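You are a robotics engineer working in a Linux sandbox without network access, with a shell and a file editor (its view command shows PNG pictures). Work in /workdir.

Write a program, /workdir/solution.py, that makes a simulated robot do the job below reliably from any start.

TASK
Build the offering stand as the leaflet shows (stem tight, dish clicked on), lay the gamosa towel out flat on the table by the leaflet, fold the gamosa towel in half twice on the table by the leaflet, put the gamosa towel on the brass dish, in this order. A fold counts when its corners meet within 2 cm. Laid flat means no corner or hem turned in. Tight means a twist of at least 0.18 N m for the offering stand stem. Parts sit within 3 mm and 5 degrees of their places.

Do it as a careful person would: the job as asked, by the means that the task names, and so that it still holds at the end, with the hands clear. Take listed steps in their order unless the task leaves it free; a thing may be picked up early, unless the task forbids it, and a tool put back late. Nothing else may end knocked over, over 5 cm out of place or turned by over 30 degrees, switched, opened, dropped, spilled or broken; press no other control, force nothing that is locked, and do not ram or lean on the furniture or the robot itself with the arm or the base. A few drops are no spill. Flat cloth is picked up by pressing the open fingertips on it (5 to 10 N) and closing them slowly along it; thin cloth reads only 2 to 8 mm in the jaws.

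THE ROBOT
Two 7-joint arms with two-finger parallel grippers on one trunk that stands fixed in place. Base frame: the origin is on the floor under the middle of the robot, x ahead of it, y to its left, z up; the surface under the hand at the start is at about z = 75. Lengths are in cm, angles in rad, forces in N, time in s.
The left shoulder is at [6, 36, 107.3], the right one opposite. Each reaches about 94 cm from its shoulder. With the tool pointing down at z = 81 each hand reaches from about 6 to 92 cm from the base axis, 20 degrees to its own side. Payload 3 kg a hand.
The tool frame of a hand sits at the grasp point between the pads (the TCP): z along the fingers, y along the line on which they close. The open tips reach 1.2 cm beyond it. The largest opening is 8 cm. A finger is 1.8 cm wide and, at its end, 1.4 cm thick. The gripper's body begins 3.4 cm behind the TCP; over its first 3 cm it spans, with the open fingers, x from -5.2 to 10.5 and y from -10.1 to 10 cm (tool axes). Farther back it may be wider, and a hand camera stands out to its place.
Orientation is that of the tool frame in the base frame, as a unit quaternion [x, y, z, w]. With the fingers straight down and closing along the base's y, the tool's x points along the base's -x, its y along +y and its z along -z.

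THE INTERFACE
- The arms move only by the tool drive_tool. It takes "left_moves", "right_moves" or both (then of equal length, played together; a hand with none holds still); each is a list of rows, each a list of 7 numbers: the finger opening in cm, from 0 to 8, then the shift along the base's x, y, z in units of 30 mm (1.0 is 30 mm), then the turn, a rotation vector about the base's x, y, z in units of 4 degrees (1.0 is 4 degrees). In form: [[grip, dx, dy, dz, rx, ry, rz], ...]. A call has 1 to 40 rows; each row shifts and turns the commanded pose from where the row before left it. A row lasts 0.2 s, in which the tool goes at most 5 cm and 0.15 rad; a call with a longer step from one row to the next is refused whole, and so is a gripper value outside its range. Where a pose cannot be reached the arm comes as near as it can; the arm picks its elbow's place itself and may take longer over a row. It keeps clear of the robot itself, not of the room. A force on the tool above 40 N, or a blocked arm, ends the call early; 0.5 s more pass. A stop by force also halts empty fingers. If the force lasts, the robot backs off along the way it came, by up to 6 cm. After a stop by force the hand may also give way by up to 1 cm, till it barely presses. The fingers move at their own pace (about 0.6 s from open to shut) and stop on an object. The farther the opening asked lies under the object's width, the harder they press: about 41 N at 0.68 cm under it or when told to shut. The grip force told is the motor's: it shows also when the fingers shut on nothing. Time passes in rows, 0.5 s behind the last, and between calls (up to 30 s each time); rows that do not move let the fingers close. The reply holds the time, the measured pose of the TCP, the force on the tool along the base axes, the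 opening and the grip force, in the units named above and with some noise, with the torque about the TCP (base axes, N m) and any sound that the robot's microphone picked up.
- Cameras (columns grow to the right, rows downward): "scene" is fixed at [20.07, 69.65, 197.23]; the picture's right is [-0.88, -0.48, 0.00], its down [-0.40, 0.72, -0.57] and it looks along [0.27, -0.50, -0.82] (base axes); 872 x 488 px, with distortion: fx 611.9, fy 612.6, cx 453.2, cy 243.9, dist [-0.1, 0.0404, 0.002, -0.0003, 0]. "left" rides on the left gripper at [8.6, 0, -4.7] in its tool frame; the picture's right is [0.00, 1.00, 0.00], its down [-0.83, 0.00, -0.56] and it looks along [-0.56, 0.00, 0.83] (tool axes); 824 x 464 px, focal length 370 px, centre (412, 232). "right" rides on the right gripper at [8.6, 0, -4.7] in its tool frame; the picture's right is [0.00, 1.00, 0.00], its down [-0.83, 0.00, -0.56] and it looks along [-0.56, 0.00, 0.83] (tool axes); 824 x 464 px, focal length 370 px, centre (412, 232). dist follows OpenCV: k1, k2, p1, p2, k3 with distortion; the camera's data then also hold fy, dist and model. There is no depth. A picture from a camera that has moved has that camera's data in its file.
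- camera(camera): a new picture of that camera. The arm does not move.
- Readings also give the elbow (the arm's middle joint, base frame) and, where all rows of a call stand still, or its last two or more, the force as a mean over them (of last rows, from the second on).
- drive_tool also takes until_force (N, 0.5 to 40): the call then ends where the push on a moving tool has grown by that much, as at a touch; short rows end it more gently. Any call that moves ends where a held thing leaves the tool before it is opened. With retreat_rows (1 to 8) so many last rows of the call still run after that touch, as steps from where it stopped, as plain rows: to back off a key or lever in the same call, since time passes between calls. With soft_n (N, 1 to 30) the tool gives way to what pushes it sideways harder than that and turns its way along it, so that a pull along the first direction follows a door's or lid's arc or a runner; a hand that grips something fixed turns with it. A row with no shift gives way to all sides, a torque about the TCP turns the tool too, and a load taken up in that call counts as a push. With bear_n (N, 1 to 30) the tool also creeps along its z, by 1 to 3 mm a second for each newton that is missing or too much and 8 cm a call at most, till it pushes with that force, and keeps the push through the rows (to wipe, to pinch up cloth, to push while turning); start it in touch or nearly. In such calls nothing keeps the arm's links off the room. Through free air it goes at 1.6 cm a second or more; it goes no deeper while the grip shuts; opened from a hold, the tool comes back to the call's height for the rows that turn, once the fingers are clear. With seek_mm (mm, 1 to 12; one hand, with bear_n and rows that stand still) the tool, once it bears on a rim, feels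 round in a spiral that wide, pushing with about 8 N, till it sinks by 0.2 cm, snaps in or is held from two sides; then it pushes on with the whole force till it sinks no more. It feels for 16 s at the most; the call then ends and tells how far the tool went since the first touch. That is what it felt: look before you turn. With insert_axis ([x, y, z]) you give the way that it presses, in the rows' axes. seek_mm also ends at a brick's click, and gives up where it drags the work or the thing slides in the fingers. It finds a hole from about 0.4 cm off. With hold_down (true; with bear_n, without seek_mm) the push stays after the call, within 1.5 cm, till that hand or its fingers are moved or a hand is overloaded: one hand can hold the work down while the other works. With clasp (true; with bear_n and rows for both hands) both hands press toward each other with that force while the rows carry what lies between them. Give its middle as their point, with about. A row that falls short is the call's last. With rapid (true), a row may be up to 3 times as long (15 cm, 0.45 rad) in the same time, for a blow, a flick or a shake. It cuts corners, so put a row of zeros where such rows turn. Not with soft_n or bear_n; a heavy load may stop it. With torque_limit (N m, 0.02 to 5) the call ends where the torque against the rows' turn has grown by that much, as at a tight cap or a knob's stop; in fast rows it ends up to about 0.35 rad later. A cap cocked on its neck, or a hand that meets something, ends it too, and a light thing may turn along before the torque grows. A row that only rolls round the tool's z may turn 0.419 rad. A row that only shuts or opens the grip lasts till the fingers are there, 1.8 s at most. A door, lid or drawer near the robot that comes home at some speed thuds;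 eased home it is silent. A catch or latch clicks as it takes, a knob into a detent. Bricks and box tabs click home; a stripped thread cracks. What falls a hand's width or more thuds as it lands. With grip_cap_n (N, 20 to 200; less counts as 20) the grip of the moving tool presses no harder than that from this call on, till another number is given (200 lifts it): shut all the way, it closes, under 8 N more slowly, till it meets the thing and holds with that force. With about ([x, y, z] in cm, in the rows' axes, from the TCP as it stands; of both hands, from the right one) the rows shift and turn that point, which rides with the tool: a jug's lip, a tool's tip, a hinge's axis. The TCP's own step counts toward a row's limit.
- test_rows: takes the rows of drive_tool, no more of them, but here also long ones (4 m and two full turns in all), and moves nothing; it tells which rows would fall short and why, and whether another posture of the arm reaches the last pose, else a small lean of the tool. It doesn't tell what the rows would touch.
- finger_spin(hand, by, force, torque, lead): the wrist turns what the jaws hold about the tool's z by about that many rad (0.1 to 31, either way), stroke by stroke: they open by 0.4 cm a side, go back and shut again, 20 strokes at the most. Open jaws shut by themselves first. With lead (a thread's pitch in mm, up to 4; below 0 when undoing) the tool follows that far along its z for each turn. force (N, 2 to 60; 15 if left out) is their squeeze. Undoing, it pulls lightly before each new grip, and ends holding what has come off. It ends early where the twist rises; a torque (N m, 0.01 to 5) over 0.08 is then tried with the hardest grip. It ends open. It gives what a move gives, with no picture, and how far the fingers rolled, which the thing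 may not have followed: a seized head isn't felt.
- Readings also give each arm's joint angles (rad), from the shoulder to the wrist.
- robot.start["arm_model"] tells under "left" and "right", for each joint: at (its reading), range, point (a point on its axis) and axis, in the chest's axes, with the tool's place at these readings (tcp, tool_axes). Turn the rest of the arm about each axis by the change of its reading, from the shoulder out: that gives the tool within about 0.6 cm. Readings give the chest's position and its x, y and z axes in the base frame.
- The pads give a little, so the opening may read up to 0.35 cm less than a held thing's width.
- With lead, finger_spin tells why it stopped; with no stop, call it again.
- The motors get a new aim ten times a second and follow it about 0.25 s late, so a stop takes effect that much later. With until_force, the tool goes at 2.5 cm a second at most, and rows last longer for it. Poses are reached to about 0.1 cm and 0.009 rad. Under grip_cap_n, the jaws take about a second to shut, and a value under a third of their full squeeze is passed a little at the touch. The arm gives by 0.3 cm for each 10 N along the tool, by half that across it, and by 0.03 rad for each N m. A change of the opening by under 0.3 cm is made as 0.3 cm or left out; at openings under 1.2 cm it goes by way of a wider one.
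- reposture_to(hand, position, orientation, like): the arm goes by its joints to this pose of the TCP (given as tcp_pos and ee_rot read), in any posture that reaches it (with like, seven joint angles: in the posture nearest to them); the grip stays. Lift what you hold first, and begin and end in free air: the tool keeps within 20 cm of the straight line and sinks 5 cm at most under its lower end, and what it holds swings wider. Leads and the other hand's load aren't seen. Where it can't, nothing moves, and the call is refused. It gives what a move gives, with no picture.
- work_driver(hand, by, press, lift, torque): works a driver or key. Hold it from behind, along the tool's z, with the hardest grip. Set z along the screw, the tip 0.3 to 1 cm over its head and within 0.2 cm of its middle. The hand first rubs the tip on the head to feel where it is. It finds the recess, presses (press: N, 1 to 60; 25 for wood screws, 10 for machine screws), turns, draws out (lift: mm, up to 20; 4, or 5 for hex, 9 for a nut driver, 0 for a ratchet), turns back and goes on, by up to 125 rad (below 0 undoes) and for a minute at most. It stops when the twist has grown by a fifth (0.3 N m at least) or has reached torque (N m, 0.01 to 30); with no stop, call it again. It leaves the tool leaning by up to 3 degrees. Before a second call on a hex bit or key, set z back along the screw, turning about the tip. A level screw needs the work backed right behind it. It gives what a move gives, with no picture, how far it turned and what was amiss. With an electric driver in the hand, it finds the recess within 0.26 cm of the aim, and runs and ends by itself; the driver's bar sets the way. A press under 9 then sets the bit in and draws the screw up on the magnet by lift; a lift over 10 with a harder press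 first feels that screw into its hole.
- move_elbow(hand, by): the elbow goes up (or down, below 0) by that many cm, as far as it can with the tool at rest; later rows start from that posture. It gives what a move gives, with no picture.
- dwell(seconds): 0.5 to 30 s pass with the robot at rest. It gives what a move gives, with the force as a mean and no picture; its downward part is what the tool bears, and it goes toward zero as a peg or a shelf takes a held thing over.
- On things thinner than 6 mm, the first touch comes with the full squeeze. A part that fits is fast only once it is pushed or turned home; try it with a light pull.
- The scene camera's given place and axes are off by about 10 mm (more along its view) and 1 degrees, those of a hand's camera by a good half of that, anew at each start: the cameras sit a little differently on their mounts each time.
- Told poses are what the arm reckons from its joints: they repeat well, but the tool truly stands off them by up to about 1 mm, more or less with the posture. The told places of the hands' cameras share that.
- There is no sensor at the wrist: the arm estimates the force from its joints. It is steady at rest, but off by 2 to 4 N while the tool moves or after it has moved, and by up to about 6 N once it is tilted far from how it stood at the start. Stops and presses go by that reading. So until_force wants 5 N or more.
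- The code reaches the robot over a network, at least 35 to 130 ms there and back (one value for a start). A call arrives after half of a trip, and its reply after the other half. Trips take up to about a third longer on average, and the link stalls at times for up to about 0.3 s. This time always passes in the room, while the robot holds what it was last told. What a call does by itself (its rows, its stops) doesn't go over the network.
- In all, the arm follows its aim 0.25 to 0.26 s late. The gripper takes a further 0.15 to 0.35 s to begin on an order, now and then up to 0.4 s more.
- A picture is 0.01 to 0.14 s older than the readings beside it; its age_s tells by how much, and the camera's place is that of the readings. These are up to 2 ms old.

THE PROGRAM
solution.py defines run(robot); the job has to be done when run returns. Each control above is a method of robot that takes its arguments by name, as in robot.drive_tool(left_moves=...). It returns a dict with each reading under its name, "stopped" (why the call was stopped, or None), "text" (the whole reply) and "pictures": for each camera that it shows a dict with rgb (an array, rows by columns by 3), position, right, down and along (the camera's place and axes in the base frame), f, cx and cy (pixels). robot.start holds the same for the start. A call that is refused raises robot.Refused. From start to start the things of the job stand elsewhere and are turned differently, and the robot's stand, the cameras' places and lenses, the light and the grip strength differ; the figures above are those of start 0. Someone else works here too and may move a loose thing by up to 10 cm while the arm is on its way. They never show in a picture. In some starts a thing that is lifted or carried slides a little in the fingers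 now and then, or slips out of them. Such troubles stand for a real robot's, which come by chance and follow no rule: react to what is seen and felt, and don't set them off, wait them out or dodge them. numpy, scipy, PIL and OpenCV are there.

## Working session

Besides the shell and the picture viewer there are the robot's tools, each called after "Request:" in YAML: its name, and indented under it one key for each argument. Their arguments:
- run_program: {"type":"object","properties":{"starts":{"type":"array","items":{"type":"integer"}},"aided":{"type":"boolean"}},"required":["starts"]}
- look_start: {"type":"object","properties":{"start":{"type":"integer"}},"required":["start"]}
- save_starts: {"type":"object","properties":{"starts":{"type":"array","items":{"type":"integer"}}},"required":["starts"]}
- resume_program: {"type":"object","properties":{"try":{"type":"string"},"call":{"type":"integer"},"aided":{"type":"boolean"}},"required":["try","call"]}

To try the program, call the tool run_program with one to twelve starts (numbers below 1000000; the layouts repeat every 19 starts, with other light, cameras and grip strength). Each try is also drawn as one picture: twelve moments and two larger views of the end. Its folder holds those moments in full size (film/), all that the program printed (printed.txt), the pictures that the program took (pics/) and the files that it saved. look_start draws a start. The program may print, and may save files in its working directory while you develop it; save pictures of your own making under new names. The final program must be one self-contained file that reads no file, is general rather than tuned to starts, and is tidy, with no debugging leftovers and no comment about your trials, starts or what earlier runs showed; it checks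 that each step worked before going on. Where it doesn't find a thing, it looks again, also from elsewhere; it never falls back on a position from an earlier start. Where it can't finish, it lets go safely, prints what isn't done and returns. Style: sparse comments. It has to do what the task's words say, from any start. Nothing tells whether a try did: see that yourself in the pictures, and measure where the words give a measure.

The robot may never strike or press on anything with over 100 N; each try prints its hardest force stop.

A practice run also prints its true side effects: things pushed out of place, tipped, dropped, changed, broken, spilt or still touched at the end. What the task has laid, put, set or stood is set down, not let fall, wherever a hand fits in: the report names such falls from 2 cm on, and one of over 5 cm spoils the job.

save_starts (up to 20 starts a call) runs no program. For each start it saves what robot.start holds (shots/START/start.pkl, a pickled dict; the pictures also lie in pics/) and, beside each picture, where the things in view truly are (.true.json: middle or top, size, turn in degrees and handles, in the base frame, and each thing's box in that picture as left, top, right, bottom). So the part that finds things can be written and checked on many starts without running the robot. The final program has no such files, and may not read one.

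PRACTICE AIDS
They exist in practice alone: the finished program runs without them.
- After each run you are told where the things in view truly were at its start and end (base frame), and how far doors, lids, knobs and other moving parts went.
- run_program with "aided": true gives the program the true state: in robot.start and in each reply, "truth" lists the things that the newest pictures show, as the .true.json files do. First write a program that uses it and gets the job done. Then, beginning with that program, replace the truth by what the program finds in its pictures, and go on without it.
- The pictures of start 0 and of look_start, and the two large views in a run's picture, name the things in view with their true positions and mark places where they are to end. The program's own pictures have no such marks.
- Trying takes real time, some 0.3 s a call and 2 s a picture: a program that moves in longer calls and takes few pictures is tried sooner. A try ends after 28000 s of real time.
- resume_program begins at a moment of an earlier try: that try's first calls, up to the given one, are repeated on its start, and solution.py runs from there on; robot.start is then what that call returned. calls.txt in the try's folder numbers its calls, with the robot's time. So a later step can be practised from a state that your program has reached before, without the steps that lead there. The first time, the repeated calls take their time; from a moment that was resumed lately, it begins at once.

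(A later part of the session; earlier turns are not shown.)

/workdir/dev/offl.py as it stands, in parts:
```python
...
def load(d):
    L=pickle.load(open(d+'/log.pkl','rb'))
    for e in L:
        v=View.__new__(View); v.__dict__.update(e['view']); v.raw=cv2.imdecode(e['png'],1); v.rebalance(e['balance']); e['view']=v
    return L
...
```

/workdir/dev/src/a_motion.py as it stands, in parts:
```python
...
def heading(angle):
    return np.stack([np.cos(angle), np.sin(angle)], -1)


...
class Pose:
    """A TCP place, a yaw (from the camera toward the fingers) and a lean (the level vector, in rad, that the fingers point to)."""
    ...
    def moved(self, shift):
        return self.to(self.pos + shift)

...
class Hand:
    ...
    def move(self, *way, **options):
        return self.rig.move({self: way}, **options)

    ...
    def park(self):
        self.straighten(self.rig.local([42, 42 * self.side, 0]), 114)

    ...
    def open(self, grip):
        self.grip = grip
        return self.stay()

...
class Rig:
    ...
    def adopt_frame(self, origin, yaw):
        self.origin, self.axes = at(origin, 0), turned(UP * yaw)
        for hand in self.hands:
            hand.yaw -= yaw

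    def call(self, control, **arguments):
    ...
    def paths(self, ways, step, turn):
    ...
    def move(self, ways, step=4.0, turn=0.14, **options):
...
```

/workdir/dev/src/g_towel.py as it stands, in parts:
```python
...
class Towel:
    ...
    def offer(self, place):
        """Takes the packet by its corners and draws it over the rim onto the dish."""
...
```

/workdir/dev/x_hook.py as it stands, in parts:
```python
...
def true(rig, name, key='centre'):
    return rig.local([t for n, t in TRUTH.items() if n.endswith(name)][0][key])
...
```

```bash
cd /workdir/dev; cat src/f_cloth.py src/h_run.py; cat x_tow.py x_hook.py x_res.py x_e1.py x_e2.py x_full.py; cat build.sh
```

```text
def red(colours):
    """How red each place of a map is against the reddest near it; wood, white and glare give none."""
    excess = np.maximum(colours[..., 0] - colours[..., 1] - 2 * np.maximum(colours[..., 1] - colours[..., 2], 0), 0)
    return ramp(excess / np.maximum(cv2.dilate(excess, disc(1)), 0.3 * colours[..., 0] + 10), 0.25, 0.65)


def white(colours):
    green, blue, _ = chroma(colours)
    return ramp(green, -0.06, -0.02) * ramp(blue, -0.2, -0.12)


def disc(width):
    return cv2.getStructuringElement(cv2.MORPH_ELLIPSE, (2 * round(width / 2 / Sheet.STEP) + 1,) * 2)


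class Corner:
    """A corner of the towel: its tip, and the directions of the red long hem and of the white end from there."""
    DIAMOND = np.array([4.3, 4.1])
    PRINT = [(grid(low, high, 0.2).reshape(-1, 2), is_red) for low, high, is_red in (
        ((0.3, 0.3), (1.7, 1.1), True), ((2.0, 0.3), (4.0, 1.1), True), ((1.6, 1.8), (1.6, 3.6), True),
        ((-0.9, 0.2), (-0.3, 1.4), False), ((0.2, -0.9), (3.6, -0.3), False), ((0.3, 1.9), (0.9, 3.5), False),
        ((2.3, 1.9), (3.1, 2.9), False))]

    def __init__(self, tip, hem, end, score):
        self.tip, self.hem, self.end, self.score = tip, hem, end, score
        self.inward = unit(hem + end)
        self.side = 1 if end @ left_of(hem) > 0 else -1


class Sheet:
    """The towel from above: a map of its red print, and the outline of all cloth that hangs together with it."""
    STEP = 0.125

    def __init__(self, view, low=(-2, -14), high=(LEAFLET - 0.5, HALF_WIDTH + 2), z=TABLE + 0.1):
        self.points = grid(low, high, self.STEP)
        colours, self.seen = view.sample(at(self.points, z))
        self.red = (red(colours) * self.seen).astype(np.float32)
        cloth = (cv2.GaussianBlur((white(colours) * self.seen).astype(np.float32), (0, 0), 1) > 0.5) | (self.red > 0.5)
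        cloth = cv2.morphologyEx(cv2.morphologyEx(cloth.astype(np.uint8), cv2.MORPH_CLOSE, disc(0.8)), cv2.MORPH_OPEN, disc(0.5))
        _, labels = cv2.connectedComponents(cloth)
        amounts = np.bincount(labels.ravel(), (self.red * cloth).ravel()) * self.STEP ** 2
        self.mask = (labels == amounts.argmax()) & (amounts.max() > 2)
        self.cloth = self.points[self.mask]
        dot, gap, frame = (self.filtered([(np.vstack([radius * around(24) for radius in radii]), True)])
                           for radii in ((0.1, 0.25), (0.7,), (1.15, 1.25)))
        self.diamonds = np.minimum(dot, frame) - gap

    def filtered(self, pattern):
        half = round(4.5 / self.STEP)
        kernel = np.zeros((2 * half + 1,) * 2, np.float32)
        for spots, is_red in pattern:
            np.add.at(kernel, tuple(np.round(spots / self.STEP).astype(int).T + half), (1 if is_red else -1) / len(spots))
        return cv2.filter2D(self.red, -1, kernel, borderType=cv2.BORDER_CONSTANT)

    def amount(self, layer, points):
        index = ((points - self.points[0, 0]) / self.STEP)[..., ::-1].astype(np.float32)
        return cv2.remap(layer.astype(np.float32), index.reshape(-1, index.shape[-2], 2), None, cv2.INTER_LINEAR).reshape(index.shape[:-1])

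    def refine_corner(self, tip, angle, turn):
        best = None
        for reach, twist in ((0.3, 8), (0.1, 3)):
            options = grid((-2,) * 4, (2,) * 4, 1).reshape(-1, 4) * [reach / 2, reach / 2, rad(twist) / 2, rad(twist)]
            options += [*tip, angle, angle + turn * math.pi / 2] if best is None else best
            axes = heading(options[:, 2:])
            scores = np.prod([abs(self.amount(self.red, options[:, None, :2] + spots @ axes).mean(1) - (not is_red))
                              for spots, is_red in Corner.PRINT], 0) - 0.1 * abs((axes[:, 0] * axes[:, 1]).sum(1))
            best = options[scores.argmax()]
        axes = heading(best[2:])
        diamond = self.amount(self.diamonds, best[:2] + grid((3.6, 3.3), (5.2, 5.1), 0.1).reshape(-1, 2) @ axes).max()
        return Corner(best[:2], *axes, float(scores.max() * (0.5 + 0.5 * ramp(diamond, 0.2, 0.5))))

    def corners(self, least=0.6):
        """The corners that the print shows, the clearest first."""
        shapes = list(itertools.product(np.radians(np.arange(0, 360, 10)), (1, -1)))
        scores = np.array([self.filtered([(spots @ [heading(angle), turn * left_of(heading(angle))], is_red) for spots, is_red in Corner.PRINT])
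                           for angle, turn in shapes])
        best, which = scores.max(0), scores.argmax(0)
        peaks = np.argwhere((best == cv2.dilate(best, disc(1))) & (best > 1.7) & (cv2.erode(self.seen.astype(np.uint8), disc(3), borderValue=0) > 0))
        found = [self.refine_corner(self.points[i, j], *shapes[which[i, j]]) for i, j in peaks]
        found = sorted((corner for corner in found if corner.score > least), key=lambda corner: -corner.score)
        return [corner for i, corner in enumerate(found) if all(norm(corner.tip - other.tip) > 2 for other in found[:i])]

    def edge(self, point, direction):
        """Where the cloth ends on the line from a point in a direction."""
        offsets = self.cloth - point
        offsets = offsets[abs(offsets @ left_of(direction)) < 1]
        if not len(offsets):
            raise Trouble('the edge of the towel was not found')
        return point + direction * np.percentile(offsets @ direction, 99.5)

    def hem_middle(self, tips, inward):
        """The middle of a long hem, halfway between the inner red bands."""
        bands = []
        for tip, other in (tips, tips[::-1]):
            line = tip + 2.8 * inward + np.outer(np.arange(5.9, 8.5, 0.05), unit(other - tip))
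            weights = self.amount(self.red, line)
            if not 0.12 < weights.mean() < 0.5:
                raise Trouble('a band of the print is not where it should be')
            bands.append(weights @ line / weights.sum())
        return self.edge(np.mean(bands, 0), -inward)

    def tip(self, direction):
        """The outermost point of the cloth in a direction."""
        if not len(self.cloth):
            raise Trouble('the towel was not found')
        return self.cloth[np.argsort(self.cloth @ direction)[-3:]].mean(0)

    def top_corner(self, toward):
        """The corner of a packet's top layer, told by the two diamonds that run from it roughly toward a direction."""
        marks = cv2.GaussianBlur(self.diamonds, (0, 0), 1)
        peaks = [(marks[i, j], self.points[i, j]) for i, j in np.argwhere((marks == cv2.dilate(marks, disc(3))) & (marks > 0.25))]
        pairs = [(one + other, a, b) for (one, a), (other, b) in itertools.permutations(peaks, 2)
                 if abs(norm(b - a) - 4.55) < 0.6 and (b - a) @ toward > 0]
        if not pairs:
            raise Trouble('the top of the packet does not lie flat')
        score, first, second = max(pairs, key=lambda pair: pair[0])
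        end = unit(second - first)
        return Corner(first - Corner.DIAMOND @ [left_of(end), end], left_of(end), end, score)

    def stack(self, hem, end):
        """At a stack of corners: the tip of their common outline, and that of the top layer, told by its first diamond."""
        axes, tip = np.array([hem, end]), self.tip(-hem - end)
        offsets = (self.cloth - tip) @ axes.T
        outer = tip + np.percentile(offsets[(offsets < 2.5).all(1)], 3, axis=0) @ axes
        spots = grid((3, 2.3), (7.5, 6.5), 0.1).reshape(-1, 2)
        marks = self.amount(self.diamonds, outer + spots @ axes)
        if marks.max() < 0.3:
            raise Trouble('the top corner does not lie flat')
        return outer, outer + np.maximum(spots[marks.argmax()] - Corner.DIAMOND, 0) @ axes


def run(robot):
    rig = Rig(robot)
    try:
        views = persist('find the table', lambda: survey(rig), lambda: [hand.park() for hand in rig.hands], 3)
        stand = Stand(rig)
        stand.build(views)
        rig.right.park()
        Towel(rig, stand.dish.place).serve()
    except (Stuck, Trouble) as step:
        print(f'Not done: {step}, and what follows it.')
    for hand in rig.hands:
        with suppress(Trouble):
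            hand.open(8)
            hand.park()
def corners_true(rig):
    return true(rig, 'towel', 'own_corners')
def tw(rig, tag=''):
    rig.call('camera', camera='scene'); t = TRUTH['gamosa towel']; k = corners_true(rig)
    d = np.linalg.norm(k[:, None] - k[None], axis=2); d2 = np.linalg.norm(k[:, None, :2] - k[None, :, :2], axis=2)
    x = ' SPREAD %.1f/%.1f' % (d2.max(), d.max()) if d.max() < 9 else ' PAIRS %.1f %.1f' % tuple(np.sort(d[np.triu_indices(4, 1)])[:2]) if np.sort(d[np.triu_indices(4, 1)])[1] < 5 else ''
    print('\n W%d' % CALLS[0], tag, str(k.round(1).tolist()).replace(', ', ',').replace('],[', ' ').strip('[]'), t['lies_open'], t['top_z'], x, end=' '); return k
watch(Towel, 'tauten', lambda r, t, *a: 'T%.1f f%.1f' % (r, (t.right.force - t.left.force)[1] / 2))
watch(Sheet, 'corners', lambda r, *a: '<' + ' '.join('%.1f,%.1f%s%d:%.2f' % (*c.tip, '?RL'[c.side], math.degrees(angle_of(c.inward)), c.score) for c in r) + '>')
watch(Sheet, 'stack', lambda r, *a: 'out%.1f,%.1f top%.1f,%.1f' % (*r[0], *r[1]))
for name in ('trail', 'turn_out', 'lay', 'fold_across', 'offer', 'drop_off'):
    watch(Towel, name, lambda r, t, *a, name=name: tw(t.rig, name) is None)
watch(Towel, 'pinch', lambda r, t, hs: 'p' + '/'.join('%.2f' % h.gap for h in hs))
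watch(Towel, 'scoop', lambda r, t, hs, *a: 's' + '/'.join('%.2f' % h.gap for h in hs))
watch(Sheet, 'top_corner', lambda r, *a: 'tc%.1f,%.1f@%.0f:%.2f' % (*r.tip, math.degrees(angle_of(r.hem)), r.score))
watch(Towel, 'clamp', lambda r, t, *a: 'c%.2f' % t.right.gap)
_chk = Towel.check
def _check(self, tips, what):
    print('chk%.1f' % max(norm(a - b) for a, b in itertools.combinations(tips, 2)), end=' ')
    if 'second' in what: tw(self.rig, 'packet')
    return _chk(self, tips, what)
Towel.check = _check
watch(Sheet, 'hem_middle', lambda r, *a: 'hm%.2f,%.2f' % tuple(r))
import re, pickle as _pk, time as _tm
np.set_printoptions(precision=2, suppress=True, linewidth=200)
LOG = []; TRUTH = {}; _look = Hand.look; _call = Rig.call; CALLS = [0]
def _c(self, control, **kw):
    CALLS[0] += 1
    r = _call(self, control, **kw)
    if r.get('truth'):
        for t in r['truth']:
            if 'centre' in t or t['name'] not in TRUTH: TRUTH[t['name']] = t
    return r
Rig.call = _c
def true(rig, name, key='centre'):
    return rig.local([t for n, t in TRUTH.items() if n.endswith(name)][0][key])
def _l(self):
    v = _look(self); rig = self.rig
    import inspect
    tr = {n: {k: (rig.local(x) if k in ('centre', 'own_corners') else x) for k, x in t.items()} for n, t in TRUTH.items()}
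    LOG.append(dict(call=CALLS[0], hand=self.name, png=cv2.imencode('.png', v.raw)[1], view=v, pos=self.pos, rot=self.rot, grip=self.grip, truth=tr,
                    by=[f.function for f in inspect.stack()[1:4]], frame=(rig.origin, rig.axes)))
    return v
Hand.look = _l
def dump(rig):
    out = []
    for e in LOG:
        v = e['view']; h = getattr(rig, e['hand'])
        out.append(dict(e, view={k: x for k, x in v.__dict__.items() if k not in ('raw', 'rgb')}, balance=h.balance, mount=h.mount))
    _pk.dump(out, open('log.pkl', 'wb'))
VERB = [1]
def watch(owner, name, show):
    f = getattr(owner, name) if not isinstance(owner, dict) else owner[name]
    def g(*a, **k):
        r = f(*a, **k)
        if VERB[0]:
            s = show(r, *a, **k)
            if s: print(s, end=' ')
        return r
    owner.__setitem__(name, g) if isinstance(owner, dict) else setattr(owner, name, g)
_drive = Rig.drive
def _d(self, rows, **o):
    try: return _drive(self, rows, **o)
    except Trouble as t:
        print('\n  !call', CALLS[0], t, [(h.name[0], h.pos.round(1).tolist(), h.gap) for h in rows], re.findall(r'[^\n]*out of reach[^\n]*', self.state['text'])); raise
Rig.drive = _d
RIG = []
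RESS = {(76.93, 74.95, 150.3): ([50.887, 5.879], -0.78103, {'left': ([0.17541, -0.05225, -0.08165, 0.0021, -0.01399, 0.00359], [1.0, 1.1222, 1.31]), 'right': ([0.12542, -0.15238, -1.80625, 0.00596, 0.00544, -0.00358], [1.0, 1.0842, 1.1811])}, [25.9, -29.49]), (1.59, 106.43, 157.94): ([27.5, -5.0], 0.0, {'left': ([0.13101, 0.32348, -0.39512, -0.00125, 0.00486, 0.0058], [1.0, 1.1081, 1.2193]), 'right': ([-0.29663, -0.20387, -0.97346, 0.00827, 0.01047, -0.00467], [1.0032, 1.0, 1.0154])}, [22.46, -30.82]), (20.3, 26.91, 185.41): ([37.5, 9.5], 0.0, {'left': ([0.28153, 0.42949, 0.00323, -0.01285, -0.00568, 0.00194], [1.0, 1.125, 1.2796]), 'right': ([0.85827, -0.22615, 0.35709, 0.00532, 0.00402, 0.00286], [1.0, 1.0672, 1.1416])}, [24.58, -27.77]), (6.79, -97.35, 223.79): ([52.0, 0.0], 0.0, {'left': ([0.43766, -0.81699, -0.28641, 0.00252, 0.00457, -0.00046], [1.0, 1.0853, 1.2186]), 'right': ([-0.37539, -0.11223, -0.01853, 0.00381, 0.00381, 0.00361], [1.0, 1.0779, 1.1472])}, [25.71, -28.7]), (26.72, 15.62, 185.15): ([37.5, -9.5], 0.0, {'left': ([-0.17429, -0.5697, 0.6267, -0.01002, 0.00332, -0.00643], [1.0, 1.0807, 1.2423]), 'right': ([0.09966, 0.78447, -0.10306, 0.01052, -0.00038, 0.00803], [1.0, 1.041, 1.1667])}, [23.53, -30.86]), (18.95, 8.11, 188.2): ([32.5, 0.5], 0.0, {'left': ([0.24271, 0.21876, -0.90777, 0.00144, -0.00299, 0.00225], [1.0, 1.1738, 1.4169]), 'right': ([0.29795, 0.17211, 1.39739, -0.00105, 0.00154, -0.00304], [1.0, 1.0783, 1.2094])}, [24.014999999999997, -28.405833333333344])}
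def restore(robot):
    p = robot.camera(camera='scene')['pictures']['scene']['position']; CALLS[0] = 0
    RES = RESS[min(RESS, key=lambda k: norm(np.subtract(k, p)))]
    rig = Rig(robot); RIG[:] = [rig]; rig.adopt_frame(np.array(RES[0]), RES[1])
    if 'left_tcp_pos' not in rig.state: rig.call('dwell', seconds=0.5)
    for h in rig.hands:
        h.mount, h.balance = map(np.array, RES[2][h.name]); h.grip = 0 if h.gap < 1 else min(h.gap, 8)
        h.yaw = h.bearing(h.pos) + h.side * h.reading('joint angles')[6]
    return rig, np.array(RES[3])
def run(robot):
    rig, dish = restore(robot); t = Towel(rig, dish); t.tolerance = 9
    try:
        t.offer(t.fold_along(t.fold_across(*t.spread())))
    except Trouble as e: print('TROUBLE', e); tw(rig)
    finally: dump(rig)
def run(robot):
    rig, dish = restore(robot); t = Towel(rig, dish); t.tolerance = 9
    _lg = t.let_go
    def lg(*a): tw(rig, 'over'); print(rig.left.pos, rig.right.pos); rig.right.look(); _lg(*a)
    t.let_go = lg
    try:
        t.fold_along(np.array([t.near + 13, 13]))
    except Trouble as e: print('TROUBLE', e); tw(rig)
    finally: dump(rig)
_run = run; _R = Rig.__init__
def _ri(self, robot): _R(self, robot); RIG[:] = [self]
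Rig.__init__ = _ri
watch(Stand, 'build', lambda r, s, *a: 'BUILT %d %s' % (CALLS[0], (s.rig.origin[:2].round(2).tolist(), round(angle_of(s.rig.axes[:, 0]), 4), s.dish.place.round(2).tolist())))
def run(robot):
    try: _run(robot)
    finally: dump(RIG[0])
#!/bin/bash
# build.sh [dev files...] : solution.py = src/[a-p]_*.py + dev files
cd /workdir/dev; cat src/[a-p]_*.py > ../solution.py; for f in "$@"; do echo >> ../solution.py; cat $f >> ../solution.py; done; python3 -m py_compile ../solution.py && wc -l ../solution.py
```

View /workdir/start0/pics/000_scene.png

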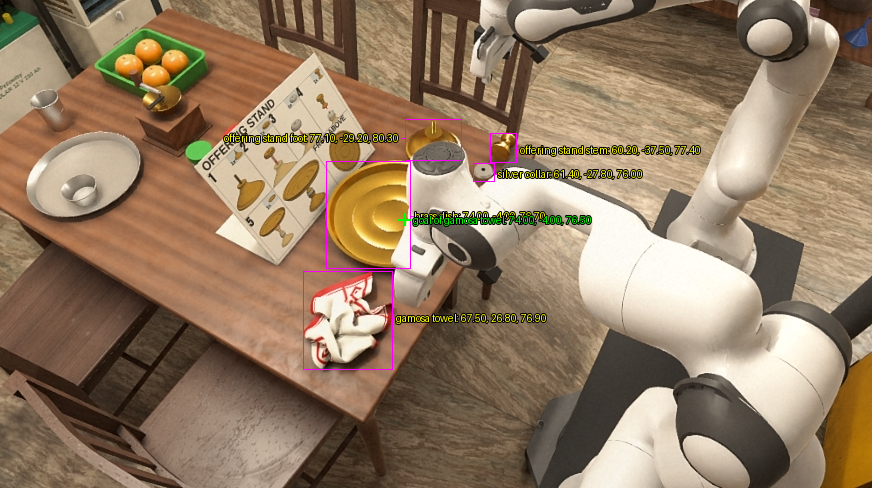

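```bash
cd /workdir; ls runs | tail -30
```

```text
076_start100
077_start100
078_start100
079_start100
080_start100
081_start100
082_start100
083_start100
084_start100
085_start100
086_start100
087_start3
088_start100
089_start100
090_start100
091_start100
092_start100
093_start100
094_start100
095_start100
096_start100
097_start100
098_start100
099_start100
100_start100
101_start100
102_start100
103_start100
104_start100
105_start100
```

```bash
cd /workdir; for r in 094 095 096 097 098 099 100 101 102 103; do echo "== $r"; cat runs/${r}_*/printed.txt | cut -c1-420 | head -14; done; python3 - <<'E'
import json
d=json.load(open('/workdir/shots/0/pics/000_scene.true.json'))
for t in (d if isinstance(d,list) else d.get('things',d)):
    print(t if 'table' in str(t) or 'towel' in str(t) else '', end='')
E
```

```text
== 094
<2.4,-3.0L37:0.93 3.8,38.5R-43:0.92 30.1,36.9L-137:0.85 28.9,-4.2R135:0.83> 0.22 0.27 [26.6  16.46 78.62] [ 5.97 17.59 78.66] span 20.7 [ 2.2 -1.4  1.9] [ 0.  -0.2 -2.2] [-0.34 -1.07  1.54] [ 1.26  0.12 -2.1 ] 
 W13 hang 30.2,-4.9,77.9 29.2,-3.1,78.1 3.1,-5.0,77.6 3.8,-5.7,77.6 0.07 98.4  PAIRS 1.0 2.1 
 W15 laid 30.4,3.9,75.1 29.5,4.3,75.1 3.1,4.2,75.1 3.8,3.2,75.2 0.47 80.3  PAIRS 1.0 1.2 
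 W23 fold1 30.4,3.8,75.1 29.5,4.3,75.1 3.1,4.3,75.1 3.8,3.3,75.2 0.52 76.7  PAIRS 1.0 1.2 
== 095
out3.3,3.2 top4.0,3.2 edges [ 3.61 20.41] [3.26 7.  ] 
  !call 11 the arm met something [('l', [6.4, 20.3, 76.4], 2.11), ('r', [6.1, 7.0, 76.4], 2.38)] []
TROUBLE the arm met something

 W12  30.2,3.9,75.1 29.3,4.3,75.1 5.3,4.5,75.1 4.4,3.7,76.4 0.48 76.9  PAIRS 1.0 1.8 
== 096
out3.3,3.2 top4.0,3.2 edges [ 3.62 20.41] [3.26 7.  ] [ 5.48 20.38 76.36] [-0.4 -1.1  2.3]
[ 5.19  7.01 76.42] [ 0.3 -1.7  0.3]

 3.4 None [(array([ 6.12, 20.31, 76.35]), 3.38, array([-1.9,  0.9,  8.3]), 0.0), (array([ 5.67,  6.93, 76.39]), 3.37, array([-0.8, -1.7,  2.4]), 0.0)]

 2.35 None [(array([ 6.64, 20.31, 76.36]), 2.29, array([ 0.8, -1.3,  7.8]), 0.2), (array([ 6.22,  6.93, 76.4 ]), 2.36, array([-1.8, -1.7,  6. ]), 0.0)]

 1.3 None [(array([ 7.02, 20.32, 76.39]), 1.3, array([ 0.8, -1.5,  7.5]), 1.1), (array([ 6.78,  6.94, 76.42]), 1.26, array([-2.2, -1.3,  8.2]), 0.0)]

 0.0 None [(array([ 7.79, 20.27, 76.41]), 0.7, array([-1.37, -2.63,  7.27]), 27.2), (array([ 7.39,  6.96, 76.45]), 0.54, array([-1.92, -0.89,  7.89]), 8.3)]
gaps 0.52 0.5 [ 7.71 20.29 78.74] [ 7.38  6.87 78.54] 
 W14 scooped 30.3,3.9,75.1 29.4,4.4,75.1 6.7,4.8,76.6 6.3,3.6,77.4 0.45 79.3  PAIRS 1.0 1.5 
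 W18 hang 3.5,1.4,75.8 2.4,2.1,76.0 1.8,2.2,98.6 1.5,1.0,99.4 0.06 101.0  PAIRS 1.3 1.5 0.52 0.5 [ 0.18 -1.82  1.2 ] [ 1.71 -0.08 -1.47] 
 W20 landed 7.6,0.5,75.1 7.5,1.4,75.3 18.8,2.2,82.6 18.4,1.0,83.4 0.3 85.0  PAIRS 0.9 1.5 out7.4,0.6 top7.4,1.5 
== 097
<2.4,-3.0L37:0.93 3.8,38.5R-43:0.92 30.1,36.9L-137:0.85 28.9,-4.2R135:0.83> p0.22/0.23 
 W20 fold_across 32.1,5.9,75.1 27.8,2.7,75.1 1.3,4.6,75.1 5.5,3.1,75.1 0.53 77.0  out31.7,5.6 top31.7,5.6 chk0.0 TROUBLE the top corner does not lie flat

 W23  32.1,5.9,75.1 27.8,2.7,75.1 1.3,4.6,75.1 5.5,3.1,75.1 0.53 77.0  
== 098

 W1  29.0,-4.0,75.1 30.0,36.9,75.6 3.9,38.5,75.5 2.3,-2.9,75.1 0.99 75.8  
 W8 pinched 29.4,-1.4,75.1 29.8,35.3,75.7 3.5,36.6,75.5 2.8,-0.3,75.1 0.88 77.1  [(array([26.8 , 15.88, 76.38]), 0.22), (array([ 6.08, 18.21, 76.55]), 0.23)]

 W12 up 30.4,3.5,75.1 29.2,31.7,75.7 3.2,32.7,75.6 3.9,3.7,75.1 0.7 86.2  [(array([26.7 , 15.94, 85.73]), 0.22), (array([ 5.98, 18.2 , 85.56]), 0.23)]
apex 1.8161497274635503 -0.12409921433364579
== 099

 W1  29.0,-4.0,75.1 30.0,36.9,75.6 3.9,38.5,75.5 2.3,-2.9,75.1 0.99 75.8  lean [-0.0021, -0.0019] [0.1, -0.03, 0.09]
lean [-0.0021, -0.0019] [0.21, 0.41, 0.14]
lean [0.2399, -0.0221] [0.25, -0.03, 0.11]
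lean [0.2398, -0.0241] [0.08, 0.14, 0.06]
[([-0.0001, -0.002], [0.14, 0.25, 0.09], array([0.17, 0.12, 5.99])), ([0.2376, -0.024], [0.02, 0.15, 0.08], array([-0.13, -0.76,  5.91]))]

 W11 pinched 27.9,-3.7,75.1 29.8,36.3,75.7 3.3,37.1,75.5 1.7,-0.4,75.1 0.93 76.6  [(array([26.75, 16.11, 76.37]), 0.0, [0.0059, -0.0023]), (array([ 6.04, 18.19, 76.54]), 0.22, [0.2458, -0.0224])]

 W13 up 25.0,-2.7,75.1 24.9,36.1,75.7 -1.1,32.6,75.5 -0.3,4.7,75.1 0.81 85.4  [(array([26.65, 16.14, 85.61]), 0.0, [-0.0001, -0.002]), (array([ 6.01, 18.11, 85.59]), 0.22, [0.2437, -0.0263])]
apex 0.47245087267579755 0.1966180967837681
== 100
<2.4,-3.0L37:0.93 3.8,38.5R-43:0.92 30.1,36.9L-137:0.85 28.9,-4.2R135:0.83> hm3.62,17.75 hm29.73,16.42 hm3.68,17.72 p0.22/0.25 
 W25 fold_across 30.4,4.2,75.1 29.4,4.6,75.1 3.0,4.1,75.1 3.8,3.1,75.2 0.52 76.7  PAIRS 1.1 1.3 out30.5,4.0 top30.3,4.0 chk0.5 out3.2,3.0 top4.0,3.1 chk0.9 s0.45/0.88 out7.0,0.5 top7.0,1.7 TROUBLE the edge of the towel was not found

 W44  7.3,0.2,75.1 7.1,1.5,75.2 18.3,2.3,82.7 18.2,1.4,85.1 0.3 85.1  PAIRS 1.3 2.6 
== 101

 W1  30.4,4.2,75.1 29.4,4.6,75.1 3.0,4.1,75.1 3.8,3.1,75.2 0.52 76.7  PAIRS 1.1 1.3 s0.31/0.77 
 W14 scooped 30.0,3.7,75.1 29.0,4.1,75.1 7.6,4.6,77.1 7.1,3.7,78.5 0.43 79.9  PAIRS 1.1 1.7 [(array([ 8.36, 20.23, 78.73]), 0.31), (array([ 8.14,  6.85, 78.41]), 0.77)]

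 W16 up 29.9,3.7,75.1 29.0,4.1,75.1 8.7,4.6,80.2 8.3,3.7,81.5 0.41 82.8  PAIRS 1.0 1.6 [(array([ 9.33, 20.3 , 81.74]), 0.31), (array([ 9.17,  6.83, 81.45]), 0.77)]
== 102
out30.5,4.1 top30.3,4.0 chk0.5 out3.2,3.0 top4.0,3.1 chk1.0 s0.85/0.36 out7.9,-0.8 top7.9,1.9 tc6.2,1.9@88:1.53 
 W23 over 7.2,-1.2,75.4 5.6,1.9,75.1 12.5,1.0,79.4 11.5,0.8,80.7 0.29 82.2  SPREAD 7.0/8.2 [13.1  16.46 80.56] [12.77  3.14 80.52]
tc8.7,-0.8@87:1.47 chk2.8 
 W32 packet 7.2,-1.2,75.3 5.6,1.9,75.1 8.4,0.6,75.3 9.3,-0.8,76.5 0.29 79.4  SPREAD 4.6/4.8 
== 103
(27.5, -5) 45 ['left|right row 4, 5, 6  row 4/8', 'left|right row 4, 5, 6  row 4/8', 'left|right row 3, 4, 5, 6, 7  row 3/8', 'left|right row 3, 4, 5, 6, 7, 8  row 3/8']
(27.5, -5) 55 ['left|right row 4, 5, 6  row 4/8', 'left|right row 4, 5, 6, 8  row 4/8', 'left|right row 3, 4, 5, 6, 7  row 3/8', 'left|right row 3, 4, 5, 6, 7, 8  row 3/8']
(27.5, -5) 62 ['left|right row 5, 6, 7, 8, 10  row 5/10', 'left|right row 3, 5, 6, 7, 8  row 3/10', 'left|right row 3, 4, 5, 6, 7, 8, 9, 10  row 3/10', 'left|right row 3, 4, 5, 6, 7, 8, 9, 10  row 3/10']
(32.5, 0) 45 ['left|right row 4, 5, 6  row 4/8', 'left|right row 4, 7  row 4/8', 'left|right row 3, 4, 5, 6, 7  row 3/8', 'left|right row 3, 4, 5, 6, 7, 8  row 3/8']
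(32.5, 0) 55 ['left|right row 4, 5  row 4/8', 'left|right row 3, 4, 5, 7  row 3/8', 'left|right row 3, 4, 5, 6, 7  row 3/8', 'left|right row 3, 4, 5, 6, 7, 8  row 3/8']
(32.5, 0) 62 ['left|right row 5, 6, 7  row 5/10', 'left|right row 3, 4, 5, 6, 7, 9, 10  row 3/10', 'left|right row 3, 4, 5, 6, 7, 8, 9  row 3/10', 'left|right row 3, 4, 5, 6, 7, 8, 9, 10  row 3/10']
(37.5, 10) 45 ['ok', 'left|right row 3, 4, 5, 6, 7  row 3/8', 'left|right row 3, 4, 5, 6, 7  row 3/8', 'left row 4, 5, 6, 7, 8  row 4/9']
(37.5, 10) 55 ['ok', 'left|right row 3, 4, 5, 6, 7  row 3/8', 'left row 3, 4, 5, 6, 7  row 3/8', 'left|right row 4, 5, 6, 7, 8  row 4/9']
(37.5, 10) 62 ['ok', 'left|right row 3, 4, 5, 6, 7, 8, 9  row 3/10', 'left|right row 3, 4, 5, 6, 7, 8, 9  row 3/10', 'left|right row 4, 5, 6, 7, 8, 9, 10  row 4/11']
(52.5, 0) 45 ['ok', 'ok', 'ok', 'ok']
(52.5, 0) 55 ['ok', 'ok', 'ok', 'ok']
(52.5, 0) 62 ['ok', 'ok', 'ok', 'ok']
(50.9, 5.9) 45 ['ok', 'ok', 'ok', 'ok']
(50.9, 5.9) 55 ['ok', 'ok', 'ok', 'ok']
{'name': 'gamosa towel', 'centre': [67.5, 26.8, 76.9], 'corners': [[59.3, 21.9, 75.5], [70.0, 12.1, 76.1], [77.6, 24.8, 76.0], [66.1, 37.3, 76.1]], 'top_z': 81.8, 'own_corners': [[61.2, 30.7, 76.1], [61.1, 17.8, 78.3], [70.0, 12.1, 76.1], [73.4, 31.9, 75.1]], 'lies_open': 0.28, 'box': [303, 271, 392, 369]}{'name': 'table by the leaflet', 'top': [74.5, 0.0, 75.0], 'size': [84.0, 44.0], 'yaw': -90.0}
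```

```bash
cd /workdir/dev; cat x_e3.py; grep -n "def hand_points" -A14 src/*.py; cat src/c_survey.py; cat t_v.py t_z.py
```

```text
def run(robot):
    rig = Rig(robot); L, R = hands = rig.hands
    for h in hands: h.yaw = h.pose.yaw; h.park()
    rig.adopt_frame(np.array((27.5, 0)), 0); R.grip = 5
    def ok(x, y, z, lean, az, flip):
        g = Pose((x, y, z), rad(90 + az - 180 * flip), heading(rad(az)) * rad(lean))
        rows = rig.rows(rig.paths({R: [Pose((8, y, 100), g.yaw, g.lean / 2), g.moved([2, 0, 10]), g]}, 25, .7))
        tx = rig.call('test_rows', right_moves=rows[R])['text']
        return '.' if 'fall short' not in tx else 'B' if 'body' in tx else 'j'
    print('groups: z 75,76,77,78; chars: x -2,-1,0,1,2')
    for flip, az in ((0, -15), (0, 0), (0, 15), (0, 35), (1, 35), (1, 60), (1, 85)):
        for lean in (40, 50, 60, 70):
            print(flip, az, lean, '  |  '.join(' '.join(''.join(ok(x, y, z, lean, az, flip) for x in (-2, -1, 0, 1, 2)) for z in (75, 76, 77, 78)) for y in (4,)))
src/e_stand.py:16:def hand_points(pose, grip):
src/e_stand.py-17-    """Points on the outside of the fingers, the gripper and its camera."""
src/e_stand.py-18-    fingers = [(x, grip / 2 + y, z) for x in (-0.9, 0.9) for y, z in ((0, 1.2), (1.4, 1.2), (1.6, -1), (2.6, -3))]
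src/e_stand.py-19-    body = [(x, y, z) for x in (-3.2, 3.2) for y in (0, 5, 10) for z in (-3.4, -9)] + [(-5.2, 0, -5), (7, 2, -3.4), (10.5, 3, -3.4)]
src/e_stand.py-20-    half = np.array(fingers + body)
src/e_stand.py-21-    return pose.pos + np.vstack([half, half * [1, -1, 1]]) @ pose.rot.T
src/e_stand.py-22-
src/e_stand.py-23-
src/e_stand.py-24-class Stand:
src/e_stand.py-25-    """Builds the stand with the right hand: foot, petal ring, silver collar, stem, dish."""
src/e_stand.py-26-    SEAT, ROD_TOP, STEM_TOP, DISH_BASE = 81.4, 85.7, 91.2, 90.05
src/e_stand.py-27-    HANG = rad(40)
src/e_stand.py-28-
src/e_stand.py-29-    def __init__(self, rig):
src/e_stand.py-30-        self.rig, self.hand = rig, rig.right


def survey(rig):
    """Looks round with both hands, calibrates their cameras and takes the table's frame."""
    views = {hand: [] for hand in rig.hands}
    for x, y, z, yaw, tilt in ((42, 22, 116, 35, 30), (32, 22, 125, 0, 20), (52, 22, 122, 0, 8),
                               (48, 42, 118, -50, 30), (62, 38, 120, -95, 20)):
        rig.move({hand: [viewpoint(np.array([x, y * hand.side, z]), rad(yaw) * hand.side, rad(tilt))] for hand in rig.hands})
        for hand in rig.hands:
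            views[hand].append(hand.look())
    for hand in rig.hands:
        calibrate(hand, views[hand])
    views = views[rig.left] + views[rig.right]
    origin, yaw, score = find_table(views)
    if score < 0.6:
        raise Trouble('the table was not found')
    rig.adopt_frame(origin, yaw)
    for view in views:
        view.eye, view.axes = rig.local(view.eye), rig.axes.T @ view.axes
    return views


def overhead(hand, place, height, yaw=None, tilt=rad(10)):
    """Brings the camera straight over a place, at a yaw near the given one, and takes a picture."""
    easy = hand.easy_yaw(place)
    wanted = hand.pose.yaw if yaw is None else yaw
    poses = [viewpoint(at(place, TABLE + height), option, tilt) for option in easy + np.radians(np.arange(-135, 136, 15))]
    poses.sort(key=lambda pose: abs(pose.yaw - wanted) + max(hand.stretch(pose) - 66, 34 - hand.stretch(pose), 0))
    for pose in poses[:8]:
        way = hand.way_to(hand.reaching(pose), pose.pos[2])
        if hand.can(*way):
            hand.move(*way)
            return hand.look()
    raise Trouble('no viewpoint is in reach')
exec(open('offl.py').read())
import sys
L=load(sorted(glob.glob('../runs/%s_*'%sys.argv[1]))[int(os.environ.get('I',0))])
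sel=[int(a) for a in sys.argv[3:]] or range(len(L))
ims=[]
for i in sel:
    e=L[i]; v=e['view']; im=u8(v.rgb).copy(); fl=e["hand"]=="right" and v.axes[2,2]>-.6
    if 'gamosa towel' in e['truth']:
        for n,p in zip('CBAD',v.pixels(tru(e,'towel','own_corners'))): cv2.putText(im,n,tuple(int(x) for x in np.clip(p,-999,2000)),0,.6,(0,0,255),2)
    if fl: im=im[::-1,::-1].copy()
    cv2.putText(im,'%d c%d %s'%(i,e['call'],e['by'][:2]),(5,20),0,.6,(255,255,0),2); ims.append(cv2.resize(im,None,fx=float(os.environ.get('S',.7)),fy=float(os.environ.get('S',.7)),interpolation=cv2.INTER_AREA))
mont(ims,int(sys.argv[2]))
exec(open('offl.py').read())
# t_z.py RUN cols idx:x0,y0,x1,y1,z ...
L=load(sorted(glob.glob('../runs/%s_*'%sys.argv[1]))[int(os.environ.get('I',0))]); ims=[]; st=float(os.environ.get('ST',.05))
for a in sys.argv[3:]:
    i,b=a.split(':'); x0,y0,x1,y1,z=map(float,b.split(',')); e=L[int(i)]
    P=grid((x0,y0),(x1,y1),st); c,ok=e['view'].sample(at(P,z),464); im=u8(255*(c/255)**2.2).copy()
    for n,p in zip('CBAD',tru(e,'towel','own_corners')):
        q=tuple(int(v) for v in ((p[:2]-(x0,y0))/st)[::-1]); cv2.circle(im,q,2,(0,0,255),-1); cv2.putText(im,n,q,0,.5,(0,200,255),1)
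    ims.append(im)
mont(ims,int(sys.argv[2]))
```

```bash
cd /workdir/dev
cat > x_e3.py <<'E'
def run(robot):
    rig = Rig(robot); L, R = hands = rig.hands
    for h in hands: h.yaw = h.pose.yaw; h.park()
    rig.adopt_frame(np.array((27.5, -5)), 0); R.grip = L.grip = 5.5
    def pose(h, x, y, z, lean, az):
        return Pose((x, y + (16 if h is L else 0), z), rad(az - 90 * h.side), heading(rad(az)) * rad(lean))
    rig.move({h: [pose(h, 12, 6, 112, 15, 45).moved([0, 6 * h.side, 0]), pose(h, 8, 6, 104, 30, 45)] for h in hands})
    def ok(x, y, z, lean, az):
        rows = rig.rows(rig.paths({h: [pose(h, x + 1, y, z + 8, lean, az), pose(h, x, y, z, lean, az)] for h in hands}, 25, .7))
        tx = rig.call('test_rows', left_moves=rows[L], right_moves=rows[R])['text']
        if 'fall short' not in tx: return 'ok'
        if not SEEN: SEEN.append(1); print(tx)
        return ''.join(n[0] + ('B' if 'body' in l else 'j') for n in ('left', 'right') for l in tx.split('\n') if n in l and 'fall short' in l)
    SEEN = []
    for az in (35, 45, 55):
        for lean in (40, 50):
            print(az, lean, [ok(x, y, z, lean, az) for y in (6,) for x, z in ((-.5, 76), (-2, 76), (-.5, 75), (-2, 74.5))])
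E
./build.sh x_hook.py x_e3.py
```

```text
1626 ../solution.py
```

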